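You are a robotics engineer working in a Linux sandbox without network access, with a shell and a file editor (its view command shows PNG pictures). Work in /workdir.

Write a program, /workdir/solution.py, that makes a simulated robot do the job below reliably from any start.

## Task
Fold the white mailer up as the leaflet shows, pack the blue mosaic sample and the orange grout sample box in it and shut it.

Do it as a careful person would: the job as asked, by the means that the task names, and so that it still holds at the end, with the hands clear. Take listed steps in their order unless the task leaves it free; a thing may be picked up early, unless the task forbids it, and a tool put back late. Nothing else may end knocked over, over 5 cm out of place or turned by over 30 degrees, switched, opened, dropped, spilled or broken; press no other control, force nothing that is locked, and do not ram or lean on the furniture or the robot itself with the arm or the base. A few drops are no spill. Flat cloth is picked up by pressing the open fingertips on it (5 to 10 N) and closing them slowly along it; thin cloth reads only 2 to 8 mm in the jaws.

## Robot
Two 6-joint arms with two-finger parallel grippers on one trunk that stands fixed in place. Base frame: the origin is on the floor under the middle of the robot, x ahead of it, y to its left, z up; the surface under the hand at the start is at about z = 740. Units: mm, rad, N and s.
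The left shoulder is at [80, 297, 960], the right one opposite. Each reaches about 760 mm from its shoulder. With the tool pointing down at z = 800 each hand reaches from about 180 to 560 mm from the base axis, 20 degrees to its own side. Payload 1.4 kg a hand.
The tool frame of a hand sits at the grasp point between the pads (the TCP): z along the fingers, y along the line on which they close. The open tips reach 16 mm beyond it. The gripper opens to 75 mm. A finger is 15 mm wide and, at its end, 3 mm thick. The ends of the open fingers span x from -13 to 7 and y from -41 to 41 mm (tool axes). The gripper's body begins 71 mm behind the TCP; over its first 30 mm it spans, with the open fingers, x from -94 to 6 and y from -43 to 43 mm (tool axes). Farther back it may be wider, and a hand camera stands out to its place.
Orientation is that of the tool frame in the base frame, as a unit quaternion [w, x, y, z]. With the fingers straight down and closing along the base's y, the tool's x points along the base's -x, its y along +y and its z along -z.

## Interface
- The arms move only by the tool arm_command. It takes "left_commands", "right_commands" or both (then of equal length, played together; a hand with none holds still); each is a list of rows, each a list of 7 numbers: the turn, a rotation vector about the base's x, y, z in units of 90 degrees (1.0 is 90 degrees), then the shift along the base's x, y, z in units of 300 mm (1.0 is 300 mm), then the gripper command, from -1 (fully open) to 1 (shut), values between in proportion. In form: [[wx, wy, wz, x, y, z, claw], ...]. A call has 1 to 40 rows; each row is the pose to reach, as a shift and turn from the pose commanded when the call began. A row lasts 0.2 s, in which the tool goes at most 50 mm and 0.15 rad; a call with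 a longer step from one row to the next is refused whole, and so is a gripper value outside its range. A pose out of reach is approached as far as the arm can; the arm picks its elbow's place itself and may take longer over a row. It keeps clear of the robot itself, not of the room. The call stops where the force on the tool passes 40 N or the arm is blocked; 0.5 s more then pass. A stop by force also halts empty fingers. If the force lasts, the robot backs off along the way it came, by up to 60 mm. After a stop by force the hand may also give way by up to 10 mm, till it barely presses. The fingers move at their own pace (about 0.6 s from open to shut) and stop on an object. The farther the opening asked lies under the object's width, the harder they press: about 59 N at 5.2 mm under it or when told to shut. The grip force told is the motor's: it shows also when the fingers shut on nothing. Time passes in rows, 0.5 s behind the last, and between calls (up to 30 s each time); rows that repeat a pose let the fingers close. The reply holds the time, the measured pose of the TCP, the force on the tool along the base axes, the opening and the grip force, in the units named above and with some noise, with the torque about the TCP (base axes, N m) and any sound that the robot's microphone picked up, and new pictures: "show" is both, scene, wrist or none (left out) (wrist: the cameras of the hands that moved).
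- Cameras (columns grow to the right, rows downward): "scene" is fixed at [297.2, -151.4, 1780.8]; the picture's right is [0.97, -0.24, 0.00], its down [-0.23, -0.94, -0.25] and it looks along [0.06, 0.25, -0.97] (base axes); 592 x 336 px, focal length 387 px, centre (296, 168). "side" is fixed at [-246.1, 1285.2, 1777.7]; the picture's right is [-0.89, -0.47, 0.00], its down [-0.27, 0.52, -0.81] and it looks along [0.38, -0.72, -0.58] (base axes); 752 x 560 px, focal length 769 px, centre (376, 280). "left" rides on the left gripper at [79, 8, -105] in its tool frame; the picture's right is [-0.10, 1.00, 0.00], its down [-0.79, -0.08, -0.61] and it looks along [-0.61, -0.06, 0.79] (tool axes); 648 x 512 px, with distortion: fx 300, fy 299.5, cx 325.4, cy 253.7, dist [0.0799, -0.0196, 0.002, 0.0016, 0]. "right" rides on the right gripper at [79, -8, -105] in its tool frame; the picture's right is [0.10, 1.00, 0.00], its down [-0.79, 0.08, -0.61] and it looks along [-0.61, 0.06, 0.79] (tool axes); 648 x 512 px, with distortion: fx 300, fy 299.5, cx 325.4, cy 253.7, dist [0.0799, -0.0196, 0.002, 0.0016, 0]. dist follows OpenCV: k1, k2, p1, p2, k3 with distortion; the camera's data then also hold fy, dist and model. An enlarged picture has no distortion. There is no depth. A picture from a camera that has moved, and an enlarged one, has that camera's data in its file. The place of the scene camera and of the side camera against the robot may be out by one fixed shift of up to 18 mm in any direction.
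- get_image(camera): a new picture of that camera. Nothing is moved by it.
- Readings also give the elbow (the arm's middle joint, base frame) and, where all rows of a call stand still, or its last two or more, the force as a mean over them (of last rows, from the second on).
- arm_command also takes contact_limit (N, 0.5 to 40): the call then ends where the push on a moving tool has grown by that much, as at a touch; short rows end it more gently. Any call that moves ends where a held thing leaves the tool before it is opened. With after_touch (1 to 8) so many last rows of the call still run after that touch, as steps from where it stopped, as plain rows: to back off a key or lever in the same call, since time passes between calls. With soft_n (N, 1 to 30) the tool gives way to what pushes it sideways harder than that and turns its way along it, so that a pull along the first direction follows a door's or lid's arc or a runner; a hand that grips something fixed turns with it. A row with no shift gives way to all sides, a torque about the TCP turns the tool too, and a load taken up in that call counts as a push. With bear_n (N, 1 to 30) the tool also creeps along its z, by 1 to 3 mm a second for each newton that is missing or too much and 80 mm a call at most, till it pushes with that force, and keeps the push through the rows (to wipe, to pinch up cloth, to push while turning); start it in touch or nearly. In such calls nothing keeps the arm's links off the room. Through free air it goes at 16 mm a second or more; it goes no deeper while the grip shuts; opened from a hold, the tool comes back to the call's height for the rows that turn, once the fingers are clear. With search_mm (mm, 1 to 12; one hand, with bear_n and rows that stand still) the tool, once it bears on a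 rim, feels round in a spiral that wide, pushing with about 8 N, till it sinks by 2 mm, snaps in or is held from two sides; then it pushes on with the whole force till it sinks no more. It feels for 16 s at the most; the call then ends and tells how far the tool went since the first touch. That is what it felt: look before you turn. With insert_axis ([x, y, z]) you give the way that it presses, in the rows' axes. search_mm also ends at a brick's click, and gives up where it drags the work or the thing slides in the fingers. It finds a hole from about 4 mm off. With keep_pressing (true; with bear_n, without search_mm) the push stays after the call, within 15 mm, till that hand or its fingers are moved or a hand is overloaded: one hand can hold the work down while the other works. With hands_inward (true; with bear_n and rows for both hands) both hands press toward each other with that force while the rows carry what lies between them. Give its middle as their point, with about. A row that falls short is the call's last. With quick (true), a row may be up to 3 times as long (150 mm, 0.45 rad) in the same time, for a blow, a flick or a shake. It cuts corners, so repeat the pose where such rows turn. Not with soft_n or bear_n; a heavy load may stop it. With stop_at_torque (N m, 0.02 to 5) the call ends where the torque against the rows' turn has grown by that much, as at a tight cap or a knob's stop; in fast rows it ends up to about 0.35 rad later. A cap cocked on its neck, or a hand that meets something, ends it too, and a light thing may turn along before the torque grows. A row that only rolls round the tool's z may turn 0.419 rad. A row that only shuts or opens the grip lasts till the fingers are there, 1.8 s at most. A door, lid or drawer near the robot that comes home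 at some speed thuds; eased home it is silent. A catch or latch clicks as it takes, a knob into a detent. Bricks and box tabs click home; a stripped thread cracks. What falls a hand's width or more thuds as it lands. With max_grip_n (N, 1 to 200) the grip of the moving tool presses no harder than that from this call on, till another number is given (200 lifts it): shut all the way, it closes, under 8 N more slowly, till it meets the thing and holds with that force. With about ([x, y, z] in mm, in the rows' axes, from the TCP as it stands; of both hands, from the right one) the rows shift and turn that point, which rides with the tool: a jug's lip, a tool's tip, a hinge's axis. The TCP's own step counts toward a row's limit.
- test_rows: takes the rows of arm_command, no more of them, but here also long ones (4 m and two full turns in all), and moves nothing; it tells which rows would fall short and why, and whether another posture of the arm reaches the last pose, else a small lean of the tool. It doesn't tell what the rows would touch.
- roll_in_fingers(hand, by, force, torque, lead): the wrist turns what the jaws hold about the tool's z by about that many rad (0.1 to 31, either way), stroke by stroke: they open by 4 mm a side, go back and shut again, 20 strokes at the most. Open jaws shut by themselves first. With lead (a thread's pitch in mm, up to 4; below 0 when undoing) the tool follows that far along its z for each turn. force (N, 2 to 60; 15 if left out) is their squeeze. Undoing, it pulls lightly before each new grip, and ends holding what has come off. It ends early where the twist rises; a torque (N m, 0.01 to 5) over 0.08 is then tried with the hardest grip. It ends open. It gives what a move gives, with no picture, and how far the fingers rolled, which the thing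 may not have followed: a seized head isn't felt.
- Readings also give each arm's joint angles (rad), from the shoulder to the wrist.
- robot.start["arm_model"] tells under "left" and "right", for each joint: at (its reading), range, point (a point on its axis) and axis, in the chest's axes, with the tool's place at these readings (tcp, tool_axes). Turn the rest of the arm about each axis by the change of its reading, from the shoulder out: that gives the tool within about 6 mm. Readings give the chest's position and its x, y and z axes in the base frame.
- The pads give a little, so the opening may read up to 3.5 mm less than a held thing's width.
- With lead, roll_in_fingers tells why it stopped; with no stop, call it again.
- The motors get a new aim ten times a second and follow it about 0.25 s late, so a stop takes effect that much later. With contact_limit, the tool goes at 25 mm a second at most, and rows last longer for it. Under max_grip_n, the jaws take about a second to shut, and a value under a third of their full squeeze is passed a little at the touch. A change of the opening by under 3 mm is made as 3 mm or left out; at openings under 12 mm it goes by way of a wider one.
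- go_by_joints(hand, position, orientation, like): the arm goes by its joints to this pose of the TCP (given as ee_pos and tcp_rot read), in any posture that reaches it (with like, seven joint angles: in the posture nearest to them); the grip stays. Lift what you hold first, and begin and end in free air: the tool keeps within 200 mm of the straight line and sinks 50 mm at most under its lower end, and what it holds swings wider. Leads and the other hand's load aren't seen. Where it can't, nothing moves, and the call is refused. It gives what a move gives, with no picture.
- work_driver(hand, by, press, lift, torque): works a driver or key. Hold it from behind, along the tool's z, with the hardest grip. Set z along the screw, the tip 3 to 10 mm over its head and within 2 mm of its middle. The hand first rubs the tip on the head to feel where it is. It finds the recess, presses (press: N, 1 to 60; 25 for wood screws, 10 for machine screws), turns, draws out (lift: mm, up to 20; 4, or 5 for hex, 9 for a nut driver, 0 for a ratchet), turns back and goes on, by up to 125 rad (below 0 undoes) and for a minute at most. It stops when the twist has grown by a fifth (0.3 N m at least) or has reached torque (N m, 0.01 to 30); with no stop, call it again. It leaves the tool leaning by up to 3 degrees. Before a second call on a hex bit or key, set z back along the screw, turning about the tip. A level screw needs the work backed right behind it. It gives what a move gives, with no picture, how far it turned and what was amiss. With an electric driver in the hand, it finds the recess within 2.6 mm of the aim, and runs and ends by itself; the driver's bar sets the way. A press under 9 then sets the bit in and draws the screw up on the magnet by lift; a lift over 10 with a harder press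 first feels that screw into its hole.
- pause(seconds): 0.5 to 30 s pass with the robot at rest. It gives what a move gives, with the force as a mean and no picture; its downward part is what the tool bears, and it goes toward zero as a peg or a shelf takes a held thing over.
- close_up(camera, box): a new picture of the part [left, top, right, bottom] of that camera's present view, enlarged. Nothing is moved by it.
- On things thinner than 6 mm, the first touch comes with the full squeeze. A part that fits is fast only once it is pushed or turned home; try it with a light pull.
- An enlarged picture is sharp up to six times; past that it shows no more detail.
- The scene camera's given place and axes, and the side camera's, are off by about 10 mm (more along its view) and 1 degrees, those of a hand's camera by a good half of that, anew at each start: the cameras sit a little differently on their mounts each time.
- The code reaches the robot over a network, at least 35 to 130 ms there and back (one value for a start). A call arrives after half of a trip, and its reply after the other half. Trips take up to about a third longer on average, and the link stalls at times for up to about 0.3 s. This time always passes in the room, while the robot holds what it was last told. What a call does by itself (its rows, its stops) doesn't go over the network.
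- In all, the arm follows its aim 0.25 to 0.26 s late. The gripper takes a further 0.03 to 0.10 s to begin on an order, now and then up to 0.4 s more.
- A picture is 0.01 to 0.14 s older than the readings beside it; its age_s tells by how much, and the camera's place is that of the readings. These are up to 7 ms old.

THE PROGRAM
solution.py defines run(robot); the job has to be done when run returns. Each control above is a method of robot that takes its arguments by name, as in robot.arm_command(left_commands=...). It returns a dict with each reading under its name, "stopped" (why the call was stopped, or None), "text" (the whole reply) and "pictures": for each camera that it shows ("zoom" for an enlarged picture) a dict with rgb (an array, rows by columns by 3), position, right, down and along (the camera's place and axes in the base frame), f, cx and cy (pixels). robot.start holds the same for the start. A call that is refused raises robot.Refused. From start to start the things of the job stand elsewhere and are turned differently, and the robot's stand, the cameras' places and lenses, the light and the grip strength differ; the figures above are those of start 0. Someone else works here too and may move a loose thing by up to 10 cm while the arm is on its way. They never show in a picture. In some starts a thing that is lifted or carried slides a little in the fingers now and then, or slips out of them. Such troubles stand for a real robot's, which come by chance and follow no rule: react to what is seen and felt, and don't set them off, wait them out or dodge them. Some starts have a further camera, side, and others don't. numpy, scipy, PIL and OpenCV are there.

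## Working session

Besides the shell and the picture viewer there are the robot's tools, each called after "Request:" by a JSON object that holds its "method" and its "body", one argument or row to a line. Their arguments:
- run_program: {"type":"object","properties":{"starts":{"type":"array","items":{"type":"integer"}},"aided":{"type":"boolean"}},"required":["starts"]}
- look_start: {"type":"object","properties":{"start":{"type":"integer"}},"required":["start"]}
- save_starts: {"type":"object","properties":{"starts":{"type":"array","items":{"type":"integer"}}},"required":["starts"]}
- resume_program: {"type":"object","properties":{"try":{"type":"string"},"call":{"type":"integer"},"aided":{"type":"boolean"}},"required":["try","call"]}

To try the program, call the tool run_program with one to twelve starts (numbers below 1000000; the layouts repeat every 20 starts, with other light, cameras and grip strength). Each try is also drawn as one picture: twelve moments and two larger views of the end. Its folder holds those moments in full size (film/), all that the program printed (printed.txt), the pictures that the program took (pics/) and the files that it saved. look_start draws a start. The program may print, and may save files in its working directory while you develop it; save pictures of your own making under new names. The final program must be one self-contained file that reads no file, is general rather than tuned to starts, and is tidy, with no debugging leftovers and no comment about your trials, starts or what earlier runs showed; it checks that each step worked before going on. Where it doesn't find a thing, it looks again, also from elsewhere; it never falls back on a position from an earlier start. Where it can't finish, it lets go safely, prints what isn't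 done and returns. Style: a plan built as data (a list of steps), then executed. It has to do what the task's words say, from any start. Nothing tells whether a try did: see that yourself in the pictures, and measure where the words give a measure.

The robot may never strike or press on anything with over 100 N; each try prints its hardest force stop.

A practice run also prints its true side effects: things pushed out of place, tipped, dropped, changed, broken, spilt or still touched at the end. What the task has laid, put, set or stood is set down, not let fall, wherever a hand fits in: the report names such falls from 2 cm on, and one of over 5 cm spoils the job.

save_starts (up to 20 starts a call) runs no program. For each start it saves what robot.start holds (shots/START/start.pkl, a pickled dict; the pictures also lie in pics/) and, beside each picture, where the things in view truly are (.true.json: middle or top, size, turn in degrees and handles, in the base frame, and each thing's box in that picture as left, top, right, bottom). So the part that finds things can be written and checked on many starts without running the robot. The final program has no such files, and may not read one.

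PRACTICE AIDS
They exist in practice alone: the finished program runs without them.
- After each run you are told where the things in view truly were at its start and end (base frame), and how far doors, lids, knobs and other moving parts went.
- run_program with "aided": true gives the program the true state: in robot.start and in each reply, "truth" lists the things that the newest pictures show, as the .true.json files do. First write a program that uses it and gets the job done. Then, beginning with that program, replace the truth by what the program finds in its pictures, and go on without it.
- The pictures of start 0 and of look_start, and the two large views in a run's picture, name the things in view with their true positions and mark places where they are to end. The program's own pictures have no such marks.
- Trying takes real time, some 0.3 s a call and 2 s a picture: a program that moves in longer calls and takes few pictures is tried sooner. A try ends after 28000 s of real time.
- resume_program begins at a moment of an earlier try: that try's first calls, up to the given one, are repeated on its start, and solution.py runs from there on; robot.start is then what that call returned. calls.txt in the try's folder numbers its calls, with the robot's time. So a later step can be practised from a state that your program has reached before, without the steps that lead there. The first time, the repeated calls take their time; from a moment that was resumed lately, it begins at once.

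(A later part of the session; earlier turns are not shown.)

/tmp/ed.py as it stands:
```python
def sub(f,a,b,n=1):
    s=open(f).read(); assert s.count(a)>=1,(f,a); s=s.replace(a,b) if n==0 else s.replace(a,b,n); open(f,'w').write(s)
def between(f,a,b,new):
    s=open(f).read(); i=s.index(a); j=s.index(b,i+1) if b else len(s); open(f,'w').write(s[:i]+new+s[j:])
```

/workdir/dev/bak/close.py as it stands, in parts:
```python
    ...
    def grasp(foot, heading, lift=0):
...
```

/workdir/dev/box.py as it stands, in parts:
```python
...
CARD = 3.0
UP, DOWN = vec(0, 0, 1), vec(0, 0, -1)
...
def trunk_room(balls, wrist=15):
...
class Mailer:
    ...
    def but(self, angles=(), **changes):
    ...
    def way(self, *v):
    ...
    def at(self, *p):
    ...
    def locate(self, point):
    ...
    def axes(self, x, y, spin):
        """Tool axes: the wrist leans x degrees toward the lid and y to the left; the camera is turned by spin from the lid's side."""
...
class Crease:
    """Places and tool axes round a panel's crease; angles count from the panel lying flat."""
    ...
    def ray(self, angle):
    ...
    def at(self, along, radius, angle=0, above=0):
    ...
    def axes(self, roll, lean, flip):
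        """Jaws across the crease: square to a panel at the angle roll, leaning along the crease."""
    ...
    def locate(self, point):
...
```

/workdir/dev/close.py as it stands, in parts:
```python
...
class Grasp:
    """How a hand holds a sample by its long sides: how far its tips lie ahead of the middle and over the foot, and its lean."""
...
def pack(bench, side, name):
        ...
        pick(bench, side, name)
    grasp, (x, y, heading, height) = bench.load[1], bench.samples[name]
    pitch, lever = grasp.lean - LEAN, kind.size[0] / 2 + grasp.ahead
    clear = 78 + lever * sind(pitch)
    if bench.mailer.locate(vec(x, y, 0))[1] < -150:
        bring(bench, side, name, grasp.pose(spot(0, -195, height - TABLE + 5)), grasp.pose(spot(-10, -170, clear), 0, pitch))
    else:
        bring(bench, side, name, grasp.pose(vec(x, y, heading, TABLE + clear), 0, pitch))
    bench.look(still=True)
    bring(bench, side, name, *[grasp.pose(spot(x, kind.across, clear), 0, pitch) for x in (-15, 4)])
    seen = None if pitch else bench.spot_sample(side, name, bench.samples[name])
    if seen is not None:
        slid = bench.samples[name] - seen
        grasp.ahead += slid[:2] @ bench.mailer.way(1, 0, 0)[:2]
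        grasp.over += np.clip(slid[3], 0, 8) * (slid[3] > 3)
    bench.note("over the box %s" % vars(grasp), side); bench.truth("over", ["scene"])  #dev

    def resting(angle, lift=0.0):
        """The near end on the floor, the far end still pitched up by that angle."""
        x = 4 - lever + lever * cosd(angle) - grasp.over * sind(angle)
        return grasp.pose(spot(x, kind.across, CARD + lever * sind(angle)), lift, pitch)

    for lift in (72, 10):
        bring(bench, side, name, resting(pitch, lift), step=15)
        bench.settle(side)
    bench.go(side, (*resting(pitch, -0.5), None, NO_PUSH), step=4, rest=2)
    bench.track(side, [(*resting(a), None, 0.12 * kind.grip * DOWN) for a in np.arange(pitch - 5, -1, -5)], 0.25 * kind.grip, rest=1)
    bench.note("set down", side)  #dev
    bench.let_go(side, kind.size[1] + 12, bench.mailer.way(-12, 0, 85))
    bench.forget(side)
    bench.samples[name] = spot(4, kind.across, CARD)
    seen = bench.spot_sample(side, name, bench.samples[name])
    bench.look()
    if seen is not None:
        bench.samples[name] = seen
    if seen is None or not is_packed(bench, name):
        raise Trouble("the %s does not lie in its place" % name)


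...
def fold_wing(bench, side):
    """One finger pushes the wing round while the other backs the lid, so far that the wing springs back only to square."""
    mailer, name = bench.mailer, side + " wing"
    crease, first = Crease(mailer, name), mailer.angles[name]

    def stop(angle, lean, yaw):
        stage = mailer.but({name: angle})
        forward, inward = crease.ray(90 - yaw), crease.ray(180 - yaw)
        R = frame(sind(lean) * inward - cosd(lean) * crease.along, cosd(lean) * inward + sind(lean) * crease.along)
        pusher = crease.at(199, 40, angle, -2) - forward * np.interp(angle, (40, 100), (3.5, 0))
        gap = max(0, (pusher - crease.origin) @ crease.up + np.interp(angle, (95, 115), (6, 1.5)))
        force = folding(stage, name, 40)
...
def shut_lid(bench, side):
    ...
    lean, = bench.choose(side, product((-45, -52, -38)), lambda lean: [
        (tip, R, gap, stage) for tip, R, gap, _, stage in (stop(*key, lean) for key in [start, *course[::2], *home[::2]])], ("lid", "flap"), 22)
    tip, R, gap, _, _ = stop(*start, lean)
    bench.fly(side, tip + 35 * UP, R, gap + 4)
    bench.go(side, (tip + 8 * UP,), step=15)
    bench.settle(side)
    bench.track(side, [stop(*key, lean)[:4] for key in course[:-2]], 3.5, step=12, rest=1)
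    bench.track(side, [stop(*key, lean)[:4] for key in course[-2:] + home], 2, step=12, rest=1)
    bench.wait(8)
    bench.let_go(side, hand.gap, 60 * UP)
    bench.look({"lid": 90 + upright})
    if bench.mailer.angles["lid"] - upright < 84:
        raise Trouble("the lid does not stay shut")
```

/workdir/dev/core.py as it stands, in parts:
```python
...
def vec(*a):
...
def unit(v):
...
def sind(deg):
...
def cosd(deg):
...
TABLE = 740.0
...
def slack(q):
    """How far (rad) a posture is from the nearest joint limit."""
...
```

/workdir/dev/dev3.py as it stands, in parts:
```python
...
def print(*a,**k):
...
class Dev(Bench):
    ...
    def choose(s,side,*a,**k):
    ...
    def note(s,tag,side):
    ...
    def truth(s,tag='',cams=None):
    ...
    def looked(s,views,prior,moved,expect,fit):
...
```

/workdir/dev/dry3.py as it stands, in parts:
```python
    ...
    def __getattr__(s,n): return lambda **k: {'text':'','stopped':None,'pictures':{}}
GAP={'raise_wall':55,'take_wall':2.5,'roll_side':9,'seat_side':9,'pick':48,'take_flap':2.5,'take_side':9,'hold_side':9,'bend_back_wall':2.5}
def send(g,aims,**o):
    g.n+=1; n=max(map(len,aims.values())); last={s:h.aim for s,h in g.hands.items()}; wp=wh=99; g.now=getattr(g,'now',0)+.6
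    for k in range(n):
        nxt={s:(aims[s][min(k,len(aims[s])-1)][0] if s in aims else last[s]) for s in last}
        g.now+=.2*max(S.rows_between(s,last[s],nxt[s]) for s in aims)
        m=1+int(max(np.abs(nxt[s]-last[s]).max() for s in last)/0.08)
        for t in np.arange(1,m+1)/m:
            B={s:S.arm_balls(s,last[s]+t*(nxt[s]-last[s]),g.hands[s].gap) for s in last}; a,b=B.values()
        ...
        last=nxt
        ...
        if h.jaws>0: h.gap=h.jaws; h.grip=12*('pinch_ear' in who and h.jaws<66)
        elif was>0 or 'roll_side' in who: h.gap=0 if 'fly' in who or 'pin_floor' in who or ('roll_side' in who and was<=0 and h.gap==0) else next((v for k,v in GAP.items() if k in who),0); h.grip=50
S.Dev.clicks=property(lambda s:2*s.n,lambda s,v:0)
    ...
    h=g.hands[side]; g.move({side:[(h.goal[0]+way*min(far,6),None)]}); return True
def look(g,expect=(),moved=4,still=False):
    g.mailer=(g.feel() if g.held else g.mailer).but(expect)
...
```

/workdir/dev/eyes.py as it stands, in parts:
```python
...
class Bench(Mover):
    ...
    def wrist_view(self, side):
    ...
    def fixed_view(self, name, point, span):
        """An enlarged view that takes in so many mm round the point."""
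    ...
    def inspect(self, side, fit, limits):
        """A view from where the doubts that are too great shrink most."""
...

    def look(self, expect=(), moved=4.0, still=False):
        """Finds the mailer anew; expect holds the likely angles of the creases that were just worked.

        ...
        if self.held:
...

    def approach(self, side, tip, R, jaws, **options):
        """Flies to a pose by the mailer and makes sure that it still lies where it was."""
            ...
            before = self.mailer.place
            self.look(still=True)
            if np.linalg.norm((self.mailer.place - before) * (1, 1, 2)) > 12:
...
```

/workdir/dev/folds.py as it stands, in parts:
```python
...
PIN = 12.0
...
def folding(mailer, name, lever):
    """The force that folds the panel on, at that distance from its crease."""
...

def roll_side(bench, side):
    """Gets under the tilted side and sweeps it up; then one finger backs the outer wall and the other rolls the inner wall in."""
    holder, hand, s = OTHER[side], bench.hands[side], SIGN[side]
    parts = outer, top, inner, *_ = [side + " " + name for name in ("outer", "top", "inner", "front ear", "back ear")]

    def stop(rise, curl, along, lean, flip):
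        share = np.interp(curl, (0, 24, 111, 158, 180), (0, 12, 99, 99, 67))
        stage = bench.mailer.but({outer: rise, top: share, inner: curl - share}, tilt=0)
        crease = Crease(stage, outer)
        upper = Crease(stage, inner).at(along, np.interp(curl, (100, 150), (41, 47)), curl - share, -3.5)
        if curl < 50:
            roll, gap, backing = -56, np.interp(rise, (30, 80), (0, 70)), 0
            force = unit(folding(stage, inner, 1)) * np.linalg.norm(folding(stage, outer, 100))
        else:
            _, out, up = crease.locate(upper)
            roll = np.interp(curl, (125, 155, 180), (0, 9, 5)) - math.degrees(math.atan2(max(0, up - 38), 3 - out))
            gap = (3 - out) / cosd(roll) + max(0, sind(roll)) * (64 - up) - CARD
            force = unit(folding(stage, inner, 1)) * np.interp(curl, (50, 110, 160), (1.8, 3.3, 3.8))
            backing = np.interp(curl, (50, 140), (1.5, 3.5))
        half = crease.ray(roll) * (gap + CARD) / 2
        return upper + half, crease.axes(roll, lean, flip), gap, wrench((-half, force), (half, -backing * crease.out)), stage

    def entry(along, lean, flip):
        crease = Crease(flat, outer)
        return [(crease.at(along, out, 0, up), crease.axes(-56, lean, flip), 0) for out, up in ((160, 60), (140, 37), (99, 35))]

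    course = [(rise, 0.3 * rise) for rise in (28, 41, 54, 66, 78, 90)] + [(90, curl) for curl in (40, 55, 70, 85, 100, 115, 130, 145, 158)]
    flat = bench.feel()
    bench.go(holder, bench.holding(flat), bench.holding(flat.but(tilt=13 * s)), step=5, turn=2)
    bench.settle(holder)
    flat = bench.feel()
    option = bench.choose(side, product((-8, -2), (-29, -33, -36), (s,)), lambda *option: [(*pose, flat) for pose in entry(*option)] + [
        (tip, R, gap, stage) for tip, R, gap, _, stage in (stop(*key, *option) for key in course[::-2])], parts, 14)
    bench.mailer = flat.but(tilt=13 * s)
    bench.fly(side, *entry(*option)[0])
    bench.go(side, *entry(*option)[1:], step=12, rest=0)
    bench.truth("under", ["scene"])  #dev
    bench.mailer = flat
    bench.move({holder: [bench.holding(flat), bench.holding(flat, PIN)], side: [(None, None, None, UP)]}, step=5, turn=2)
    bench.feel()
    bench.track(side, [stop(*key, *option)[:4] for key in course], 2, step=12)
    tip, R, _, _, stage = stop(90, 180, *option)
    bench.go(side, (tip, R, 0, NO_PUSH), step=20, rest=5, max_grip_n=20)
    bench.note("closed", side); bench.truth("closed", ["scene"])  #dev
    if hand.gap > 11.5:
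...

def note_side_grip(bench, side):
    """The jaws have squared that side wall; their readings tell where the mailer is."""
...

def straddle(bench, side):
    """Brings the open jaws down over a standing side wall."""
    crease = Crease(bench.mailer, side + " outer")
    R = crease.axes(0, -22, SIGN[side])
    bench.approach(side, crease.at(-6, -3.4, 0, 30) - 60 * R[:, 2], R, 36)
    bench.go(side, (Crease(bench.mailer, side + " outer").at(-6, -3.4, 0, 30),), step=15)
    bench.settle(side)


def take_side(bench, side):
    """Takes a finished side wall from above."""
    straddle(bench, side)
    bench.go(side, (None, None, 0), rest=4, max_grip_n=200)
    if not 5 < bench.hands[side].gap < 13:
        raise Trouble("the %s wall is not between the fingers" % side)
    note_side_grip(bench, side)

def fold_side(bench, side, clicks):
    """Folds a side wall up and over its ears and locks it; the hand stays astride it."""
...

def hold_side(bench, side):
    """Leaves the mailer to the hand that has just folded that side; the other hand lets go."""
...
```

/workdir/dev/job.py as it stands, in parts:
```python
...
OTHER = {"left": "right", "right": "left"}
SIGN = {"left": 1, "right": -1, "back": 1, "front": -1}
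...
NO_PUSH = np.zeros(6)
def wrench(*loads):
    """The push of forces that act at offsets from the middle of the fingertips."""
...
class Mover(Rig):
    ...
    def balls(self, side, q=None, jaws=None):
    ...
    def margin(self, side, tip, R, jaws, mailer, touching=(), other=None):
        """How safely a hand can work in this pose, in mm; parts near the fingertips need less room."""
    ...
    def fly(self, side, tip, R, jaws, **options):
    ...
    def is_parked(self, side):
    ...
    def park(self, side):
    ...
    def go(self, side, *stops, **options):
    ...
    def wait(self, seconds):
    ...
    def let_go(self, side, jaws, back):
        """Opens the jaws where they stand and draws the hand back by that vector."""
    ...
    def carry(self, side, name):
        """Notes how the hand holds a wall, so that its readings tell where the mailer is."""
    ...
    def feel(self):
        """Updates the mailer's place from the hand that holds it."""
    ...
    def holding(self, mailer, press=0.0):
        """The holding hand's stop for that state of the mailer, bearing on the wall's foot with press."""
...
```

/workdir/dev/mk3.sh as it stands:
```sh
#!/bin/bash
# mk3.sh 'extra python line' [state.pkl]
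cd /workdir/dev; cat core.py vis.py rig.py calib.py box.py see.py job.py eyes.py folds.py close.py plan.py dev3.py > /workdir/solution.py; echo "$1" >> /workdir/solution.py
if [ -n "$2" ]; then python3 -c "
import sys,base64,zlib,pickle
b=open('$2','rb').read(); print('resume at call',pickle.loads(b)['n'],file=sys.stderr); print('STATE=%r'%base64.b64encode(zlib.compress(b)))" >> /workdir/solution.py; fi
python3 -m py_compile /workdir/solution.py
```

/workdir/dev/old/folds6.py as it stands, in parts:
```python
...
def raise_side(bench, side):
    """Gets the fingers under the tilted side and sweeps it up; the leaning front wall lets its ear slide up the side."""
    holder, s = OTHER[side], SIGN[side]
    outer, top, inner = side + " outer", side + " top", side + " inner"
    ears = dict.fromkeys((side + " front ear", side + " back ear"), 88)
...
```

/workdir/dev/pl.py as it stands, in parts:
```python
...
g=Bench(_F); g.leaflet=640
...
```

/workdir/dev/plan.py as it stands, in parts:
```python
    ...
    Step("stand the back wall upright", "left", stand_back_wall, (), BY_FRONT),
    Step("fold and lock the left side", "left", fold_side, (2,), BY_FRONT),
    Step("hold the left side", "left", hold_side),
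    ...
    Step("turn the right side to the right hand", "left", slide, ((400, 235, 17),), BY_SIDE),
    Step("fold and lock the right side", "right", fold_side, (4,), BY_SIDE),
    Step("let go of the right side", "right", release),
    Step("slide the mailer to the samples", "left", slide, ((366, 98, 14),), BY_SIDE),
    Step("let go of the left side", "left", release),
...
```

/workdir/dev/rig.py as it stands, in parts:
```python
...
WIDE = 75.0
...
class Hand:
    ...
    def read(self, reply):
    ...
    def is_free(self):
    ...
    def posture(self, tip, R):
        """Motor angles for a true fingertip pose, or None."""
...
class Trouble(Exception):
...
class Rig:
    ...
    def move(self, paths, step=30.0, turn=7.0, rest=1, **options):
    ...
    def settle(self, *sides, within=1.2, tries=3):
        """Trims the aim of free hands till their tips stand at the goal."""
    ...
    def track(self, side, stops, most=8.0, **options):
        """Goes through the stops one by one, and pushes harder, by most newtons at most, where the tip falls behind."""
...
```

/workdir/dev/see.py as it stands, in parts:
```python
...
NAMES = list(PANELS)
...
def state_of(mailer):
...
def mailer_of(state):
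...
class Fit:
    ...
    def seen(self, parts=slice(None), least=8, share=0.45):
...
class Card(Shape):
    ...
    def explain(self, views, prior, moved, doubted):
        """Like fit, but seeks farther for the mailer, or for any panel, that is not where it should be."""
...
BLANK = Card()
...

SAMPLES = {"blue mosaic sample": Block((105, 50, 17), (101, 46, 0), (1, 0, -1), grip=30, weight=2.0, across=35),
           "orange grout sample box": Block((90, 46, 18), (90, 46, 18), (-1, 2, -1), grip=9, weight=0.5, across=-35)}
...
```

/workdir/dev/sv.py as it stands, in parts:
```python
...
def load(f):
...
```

```bash
cd /workdir/dev; cat > /tmp/e2.py <<'E'
exec(open('/tmp/ed.py').read())
sub('see.py','(101, 46, 0)','(100.6, 45.6, 0)')
between('eyes.py','    def look(self,','    def approach(','''    def look(self, expect=(), moved=4.0, visits=(0, 2), rivals=()):
        """Finds the mailer anew; expect holds the likely angles of the creases that were just worked, rivals other such sets.

        A free hand goes to look from nearby while the pictures leave a doubt; visits are the least and the most times for that."""
        known = self.feel() if self.held else self.mailer
        limits = vec(2.5, 2.5, 1, *[4.5 if name in expect else math.inf for name in NAMES[1:]])
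        free = sorted((side for side, hand in self.hands.items() if hand.is_free()), key=self.is_parked)
        views = [self.fixed_view(name, self.mailer.at(40, 0, 70), 480) for name in self.corrections]
        views += [self.wrist_view(side) for side in free + ([self.load[0]] if self.load else []) if not self.is_parked(side)]
        for visit in range(visits[1] + 1):
            fit = max((BLANK.explain(views, state_of(known.but(angles)), moved, angles) for angles in (expect, *rivals)), key=lambda fit: fit.merit)
            if not free or visit == visits[1] or (visit >= visits[0] and fit.seen(least=40) and (fit.doubt < limits).all()):
                break
            views.append(self.inspect(free[0], fit, limits))
        self.looked(views, state_of(known.but(expect)), moved, expect, fit)  #dev
        self.mailer = mailer_of(fit.state) if fit.seen(least=25) else known.but(expect)
        if self.held:
            self.carry(*self.held[:2])
        elif free and visits[1] and not fit.seen(least=25):
            raise Trouble("the mailer is not seen")

''')
sub('eyes.py','self.look(still=True)','self.look(visits=(0, 0))')
sub('close.py','bench.look(still=True)','bench.look(visits=(0, 0))')
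sub('close.py','''        grasp.ahead += slid[:2] @ bench.mailer.way(1, 0, 0)[:2]
        grasp.over += np.clip(slid[3], 0, 8) * (slid[3] > 3)
''','''        back = slid[:2] @ bench.mailer.way(1, 0, 0)[:2]
        grasp.ahead += back * (abs(back) > 4)
        grasp.over += min(slid[3], 8) * (slid[3] > 4)
''')
sub('close.py','''    mailer, name = bench.mailer, side + " wing"
''','''    bench.look()
    mailer, name = bench.mailer, side + " wing"
''')
sub('close.py','''    bench.wait(8)
    bench.let_go(side, hand.gap, 60 * UP)
    bench.look({"lid": 90 + upright})
''','''    bench.wait(8)
    bench.note("lid pressed", side)  #dev
    bench.let_go(side, hand.gap, 60 * UP)
    bench.park(side)
    bench.look({"lid": 90 + upright}, 2, (1, 2))
''')
between('folds.py','def roll_side(','def note_side_grip(','''def roll_side(bench, side):
    """Gets under the tilted side and sweeps it up; then one finger backs the outer wall and the other rolls the inner wall in.

    A side that was rolled before and has sprung open is taken between the fingers at once."""
    holder, hand, s = OTHER[side], bench.hands[side], SIGN[side]
    parts = outer, top, inner, *_ = [side + " " + name for name in ("outer", "top", "inner", "front ear", "back ear")]
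    risen, curled = bench.mailer.angles[outer], min(bench.mailer.angles[top] + bench.mailer.angles[inner], 150)
    sprung = risen > 30 and curled > 75

    def stop(rise, curl, along, lean, flip):
        share = np.interp(curl, (0, 24, 111, 158, 180), (0, 12, 99, 99, 67))
        stage = bench.mailer.but({outer: rise, top: share, inner: curl - share}, tilt=0)
        crease = Crease(stage, outer)
        upper = Crease(stage, inner).at(along, np.interp(curl, (100, 150), (41, 47)), curl - share, -3.5)
        if curl < 50:
            roll, gap, backing = -56, np.interp(rise, (30, 80), (0, 70)), 0
            force = unit(folding(stage, inner, 1)) * np.linalg.norm(folding(stage, outer, 100))
        else:
            out, up = ((upper - crease.origin) @ crease.ray(a) for a in (rise - 90, rise))
            roll = np.interp(curl, (125, 155, 180), (0, 9, 5)) - math.degrees(math.atan2(max(0, up - 38), 3 - out))
            gap = (3 - out) / cosd(roll) + max(0, sind(roll)) * (64 - up) - CARD
            force = unit(folding(stage, inner, 1)) * np.interp(curl, (50, 110, 160), (1.8, 3.3, 3.8))
            roll, backing = roll + rise - 90, np.interp(curl, (50, 140), (1.5, 3.5))
        half = crease.ray(roll) * (gap + CARD) / 2
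        push = wrench((-half, force), (half, -backing * crease.ray(rise - 90)))
        return upper + half, crease.axes(roll, lean, flip), gap, push, stage

    def entry(along, lean, flip):
        if sprung:
            tip, R, gap, _, _ = stop(risen, curled, along, lean, flip)
            return [(tip - back * R[:, 2], R, min(gap + 20, WIDE)) for back in (60, 0)]
        return [(Crease(flat, outer).at(along, out, 0, up), Crease(flat, outer).axes(-56, lean, flip), 0)
                for out, up in ((160, 60), (140, 37), (99, 35))]

    course = [(rise, curled if sprung else 0.3 * rise) for rise in (28, 41, 54, 66, 78, 90) if rise > risen or rise == 90]
    course += [(90, curl) for curl in (40, 55, 70, 85, 100, 115, 130, 145, 158) if curl > course[-1][1]]
    flat, tilt = bench.feel(), 0 if risen > 20 else 13 * s
    bench.go(holder, bench.holding(flat), bench.holding(flat.but(tilt=tilt)), step=5, turn=2)
    bench.settle(holder)
    flat = bench.feel()
    option = bench.choose(side, product((-8, -2), (-29, -33, -36), (s,)), lambda *option: [(*pose, flat) for pose in entry(*option)] + [
        (tip, R, gap, stage) for tip, R, gap, _, stage in (stop(*key, *option) for key in course[::-2])], parts, 14)
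    bench.mailer = flat.but(tilt=tilt)
    bench.fly(side, *entry(*option)[0])
    bench.go(side, *entry(*option)[1:], step=12, rest=0)
    bench.truth("under", ["scene"])  #dev
    bench.mailer = flat
    bench.move({holder: [bench.holding(flat), bench.holding(flat, PIN)], side: [(None, None, None, UP)]}, step=5, turn=2)
    bench.feel()
    bench.track(side, [stop(*key, *option)[:4] for key in course], 2, step=12)
    tip, R, _, _, stage = stop(90, 180, *option)
    bench.mailer = stage.but({top: 69, inner: 111})
    bench.go(side, (tip, R, None, NO_PUSH), step=20, rest=0)
    clamp(bench, side, (20, 200), 11.5)


def clamp(bench, side, forces, width):
    """Squeezes the rolled wall, harder each time, till its foot has slid home."""
    for force in forces:
        bench.go(side, (None, None, 0), rest=6, max_grip_n=force)
        bench.note("clamp %d" % force, side); bench.truth("", ["scene"])  #dev
        if 5 < bench.hands[side].gap < width:
            return
    raise Trouble("the %s inner wall is not down" % side)


def seat_side(bench, side):
    """Presses the rolled wall down with the palm, while the jaws keep its tabs over their slots, till both tabs have clicked."""
    hand = bench.hands[side]
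    crease = Crease(bench.mailer, side + " outer")
    R = crease.axes(0, -47, SIGN[side])

    def press(height, force, jaws=None):
        tip = crease.at(16, crease.locate(hand.pose()[0])[1], 0, height)
        bench.go(side, (tip, R, jaws, wrench((-55 * crease.along, force * DOWN))), step=10, turn=4, rest=2)
        bench.note("press %d" % force, side); bench.truth("", ["scene"])  #dev

    for _ in range(3):
        bench.go(side, (None, None, 15, NO_PUSH), max_grip_n=200)
        press(25, 0)
        bench.settle(side, within=4)
        clamp(bench, side, (6, 20, 200), 10.5)
        for force in (9, 14, 19):
            press(16, force)
        height = crease.locate(hand.pose()[0])[2]
        for force in (18, 23, 27, 31):
            if bench.clicks < 2 or force < 25:
                press(height - 1, force, 16)
        press(height, 2)
        if bench.clicks >= 2:
            bench.mailer = bench.mailer.but({"front": 89, "back": 89, side + " top": 88, side + " inner": 92,
                                             side + " front ear": 90, side + " back ear": 90})
            return
    raise Trouble("the %s tabs do not click" % side)


''')
between('folds.py','def straddle(','def take_side(','''def straddle(bench, side):
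    """Brings the open jaws down over a standing side wall; the wrist leans away from the lid."""
    def pose(lean, back):
        crease = Crease(bench.mailer, side + " outer")
        R = crease.axes(0, lean, SIGN[side])
        return crease.at(-3, -3.4, 0, 29) - back * R[:, 2], R, 36

    lean, = bench.choose(side, product((-32, -26, -18, -8)), lambda lean: [(*pose(lean, back), bench.mailer) for back in (0, 60)],
                         [side + " " + name for name in ("outer", "top", "inner", "front ear", "back ear")], 0)
    bench.approach(side, *pose(lean, 60))
    bench.go(side, pose(lean, 0), step=15)
    bench.settle(side)


''')
between('folds.py','def fold_side(','def hold_side(','''def fold_side(bench, side):
    """Folds a side wall up and over its ears and locks it; the hand stays astride it."""
    parts = [side + " " + name for name in ("outer", "top", "inner")]
    if bench.attempt:
        upright, *rivals = (dict(zip(parts, angles)) for angles in ((90, 78, 101), (52, 60, 64), (40, 70, 90), (40, 8, 15), (3, 2, 2)))
        bench.look(upright, 4, (1, 2), rivals)
    outer, top, inner = (bench.mailer.angles[name] for name in parts)
    if outer > 80 and top + inner > 160:
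        straddle(bench, side)
    else:
        bench.clicks = 0
        roll_side(bench, side)
    seat_side(bench, side)


''')
sub('plan.py','fold_side, (2,),','fold_side, (),'); sub('plan.py','fold_side, (4,),','fold_side, (),')
sub('dry3.py','def look(g,expect=(),moved=4,still=False):','def look(g,expect=(),*a,**k):')
sub('dry3.py',"'roll_side':9,","'clamp':9,'roll_side':9,")
sub('dry3.py',"elif was>0 or 'roll_side' in who:","elif was>0 or 'roll_side' in who or 'clamp' in who:")
E
python3 /tmp/e2.py; ./mk3.sh ''; python3 dry3.py 3 17 2 4
```

```text
3 10s [!! step 20 platform 15 hands 99] [!! step 23 platform 15 hands 99] [END 36 t=627 cpu 10]
17 10s [!! step 20 platform 15 hands 99] 21:3trunk [!! step 21 platform 13 hands 99] 22:2trunk [!! step 23 platform 15 hands 99] [END 36 t=637 cpu 20]
2 10s [!! step 20 platform 15 hands 99] 21:5trunk [!! step 23 platform 15 hands 99] [END 36 t=633 cpu 29]
4 12s [!! step 20 platform 15 hands 99] 21:7trunk [!! step 23 platform 15 hands 99] [END 36 t=627 cpu 41]
```

```bash
cd /workdir/dev; cat > /tmp/e3.py <<'E'
exec(open('/tmp/ed.py').read())
sub('folds.py','''    bench.go(side, (tip, R, None, NO_PUSH), step=20, rest=0)
    clamp(bench, side, (20, 200), 11.5)''','''    bench.go(side, (tip, R, 0, NO_PUSH), step=20, rest=5, max_grip_n=20)
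    clamp(bench, side, (200, 200), 11.5)''')
sub('folds.py','holder, hand, s = OTHER[side], bench.hands[side], SIGN[side]\n    parts = outer','holder, s = OTHER[side], SIGN[side]\n    parts = outer')
E
python3 /tmp/e3.py; cat > /tmp/a.py <<'E'
exec(open('/workdir/dev/pl.py').read())
d=pickle.load(open('/workdir/runs/075_start3/state_21.pkl','rb')); m0=mailer_of(d['mailer'])
for place in ((366,98,14),(372,98,14),(378,98,14),(378,90,14),(385,85,14),(385,85,8),(385,75,18)):
    m=m0.but(place=place); out=[]
    for y in (35,-35):
        w=(1e9,)
        for x,z in ((-15,78),(4,78),(4,3),(-8,88)):
            st=vec(*m.at(x,y,0)[:2],place[2],TABLE+z)
            tip,R=Grasp(-25).pose(st); q=g.hands['right'].posture(tip,R)
            w=min(w,(round(g.margin('right',tip,R,50,m,['floor'])[0]),g.margin('right',tip,R,50,m,['floor'])[1],x,z))
            rr=100*min(slack(q),q[2]-0.6)
        out.append((w,round(rr)))
    c=Crease(m,'left outer'); q=g.hands['left'].posture(c.at(-3,-3.4,0,29),c.axes(0,-32,1))
    print(place,out,'L trunk',trunk_room(g.balls('left',q,9)).min().round(1))
E
python3 /tmp/a.py
```

```text
(366, 98, 14) [((9, 'lid', 4, 78), 57), ((9, 'lid', 4, 78), 90)] L trunk 0.4
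(372, 98, 14) [((9, 'lid', 4, 78), 54), ((9, 'lid', 4, 78), 89)] L trunk 6.4
(378, 98, 14) [((9, 'lid', 4, 78), 52), ((9, 'lid', 4, 78), 87)] L trunk 12.4
(378, 90, 14) [((9, 'lid', 4, 78), 58), ((9, 'lid', 4, 78), 91)] L trunk 12.4
(385, 85, 14) [((9, 'lid', 4, 78), 58), ((9, 'lid', 4, 78), 91)] L trunk 19.4
(385, 85, 8) [((9, 'lid', 4, 78), 51), ((9, 'lid', 4, 78), 87)] L trunk 27.6
(385, 75, 18) [((9, 'lid', 4, 78), 69), ((9, 'lid', 4, 78), 96)] L trunk 15.0
```

```bash
cd /workdir/dev; sed -i 's/((366, 98, 14),)/((376, 98, 14),)/' plan.py; sed -i 's/for name in ("outer", "top", "inner", "front ear", "back ear")\], 0)/for name in ("outer", "top", "inner", "front ear", "back ear")], 3)/' folds.py; ./mk3.sh ''; python3 dry3.py 3 17
```

```text
3 9s [END 36 t=629 cpu 10]
17 9s 21:3trunk [!! step 21 platform 13 hands 99] 22:2trunk [END 36 t=639 cpu 18]
```

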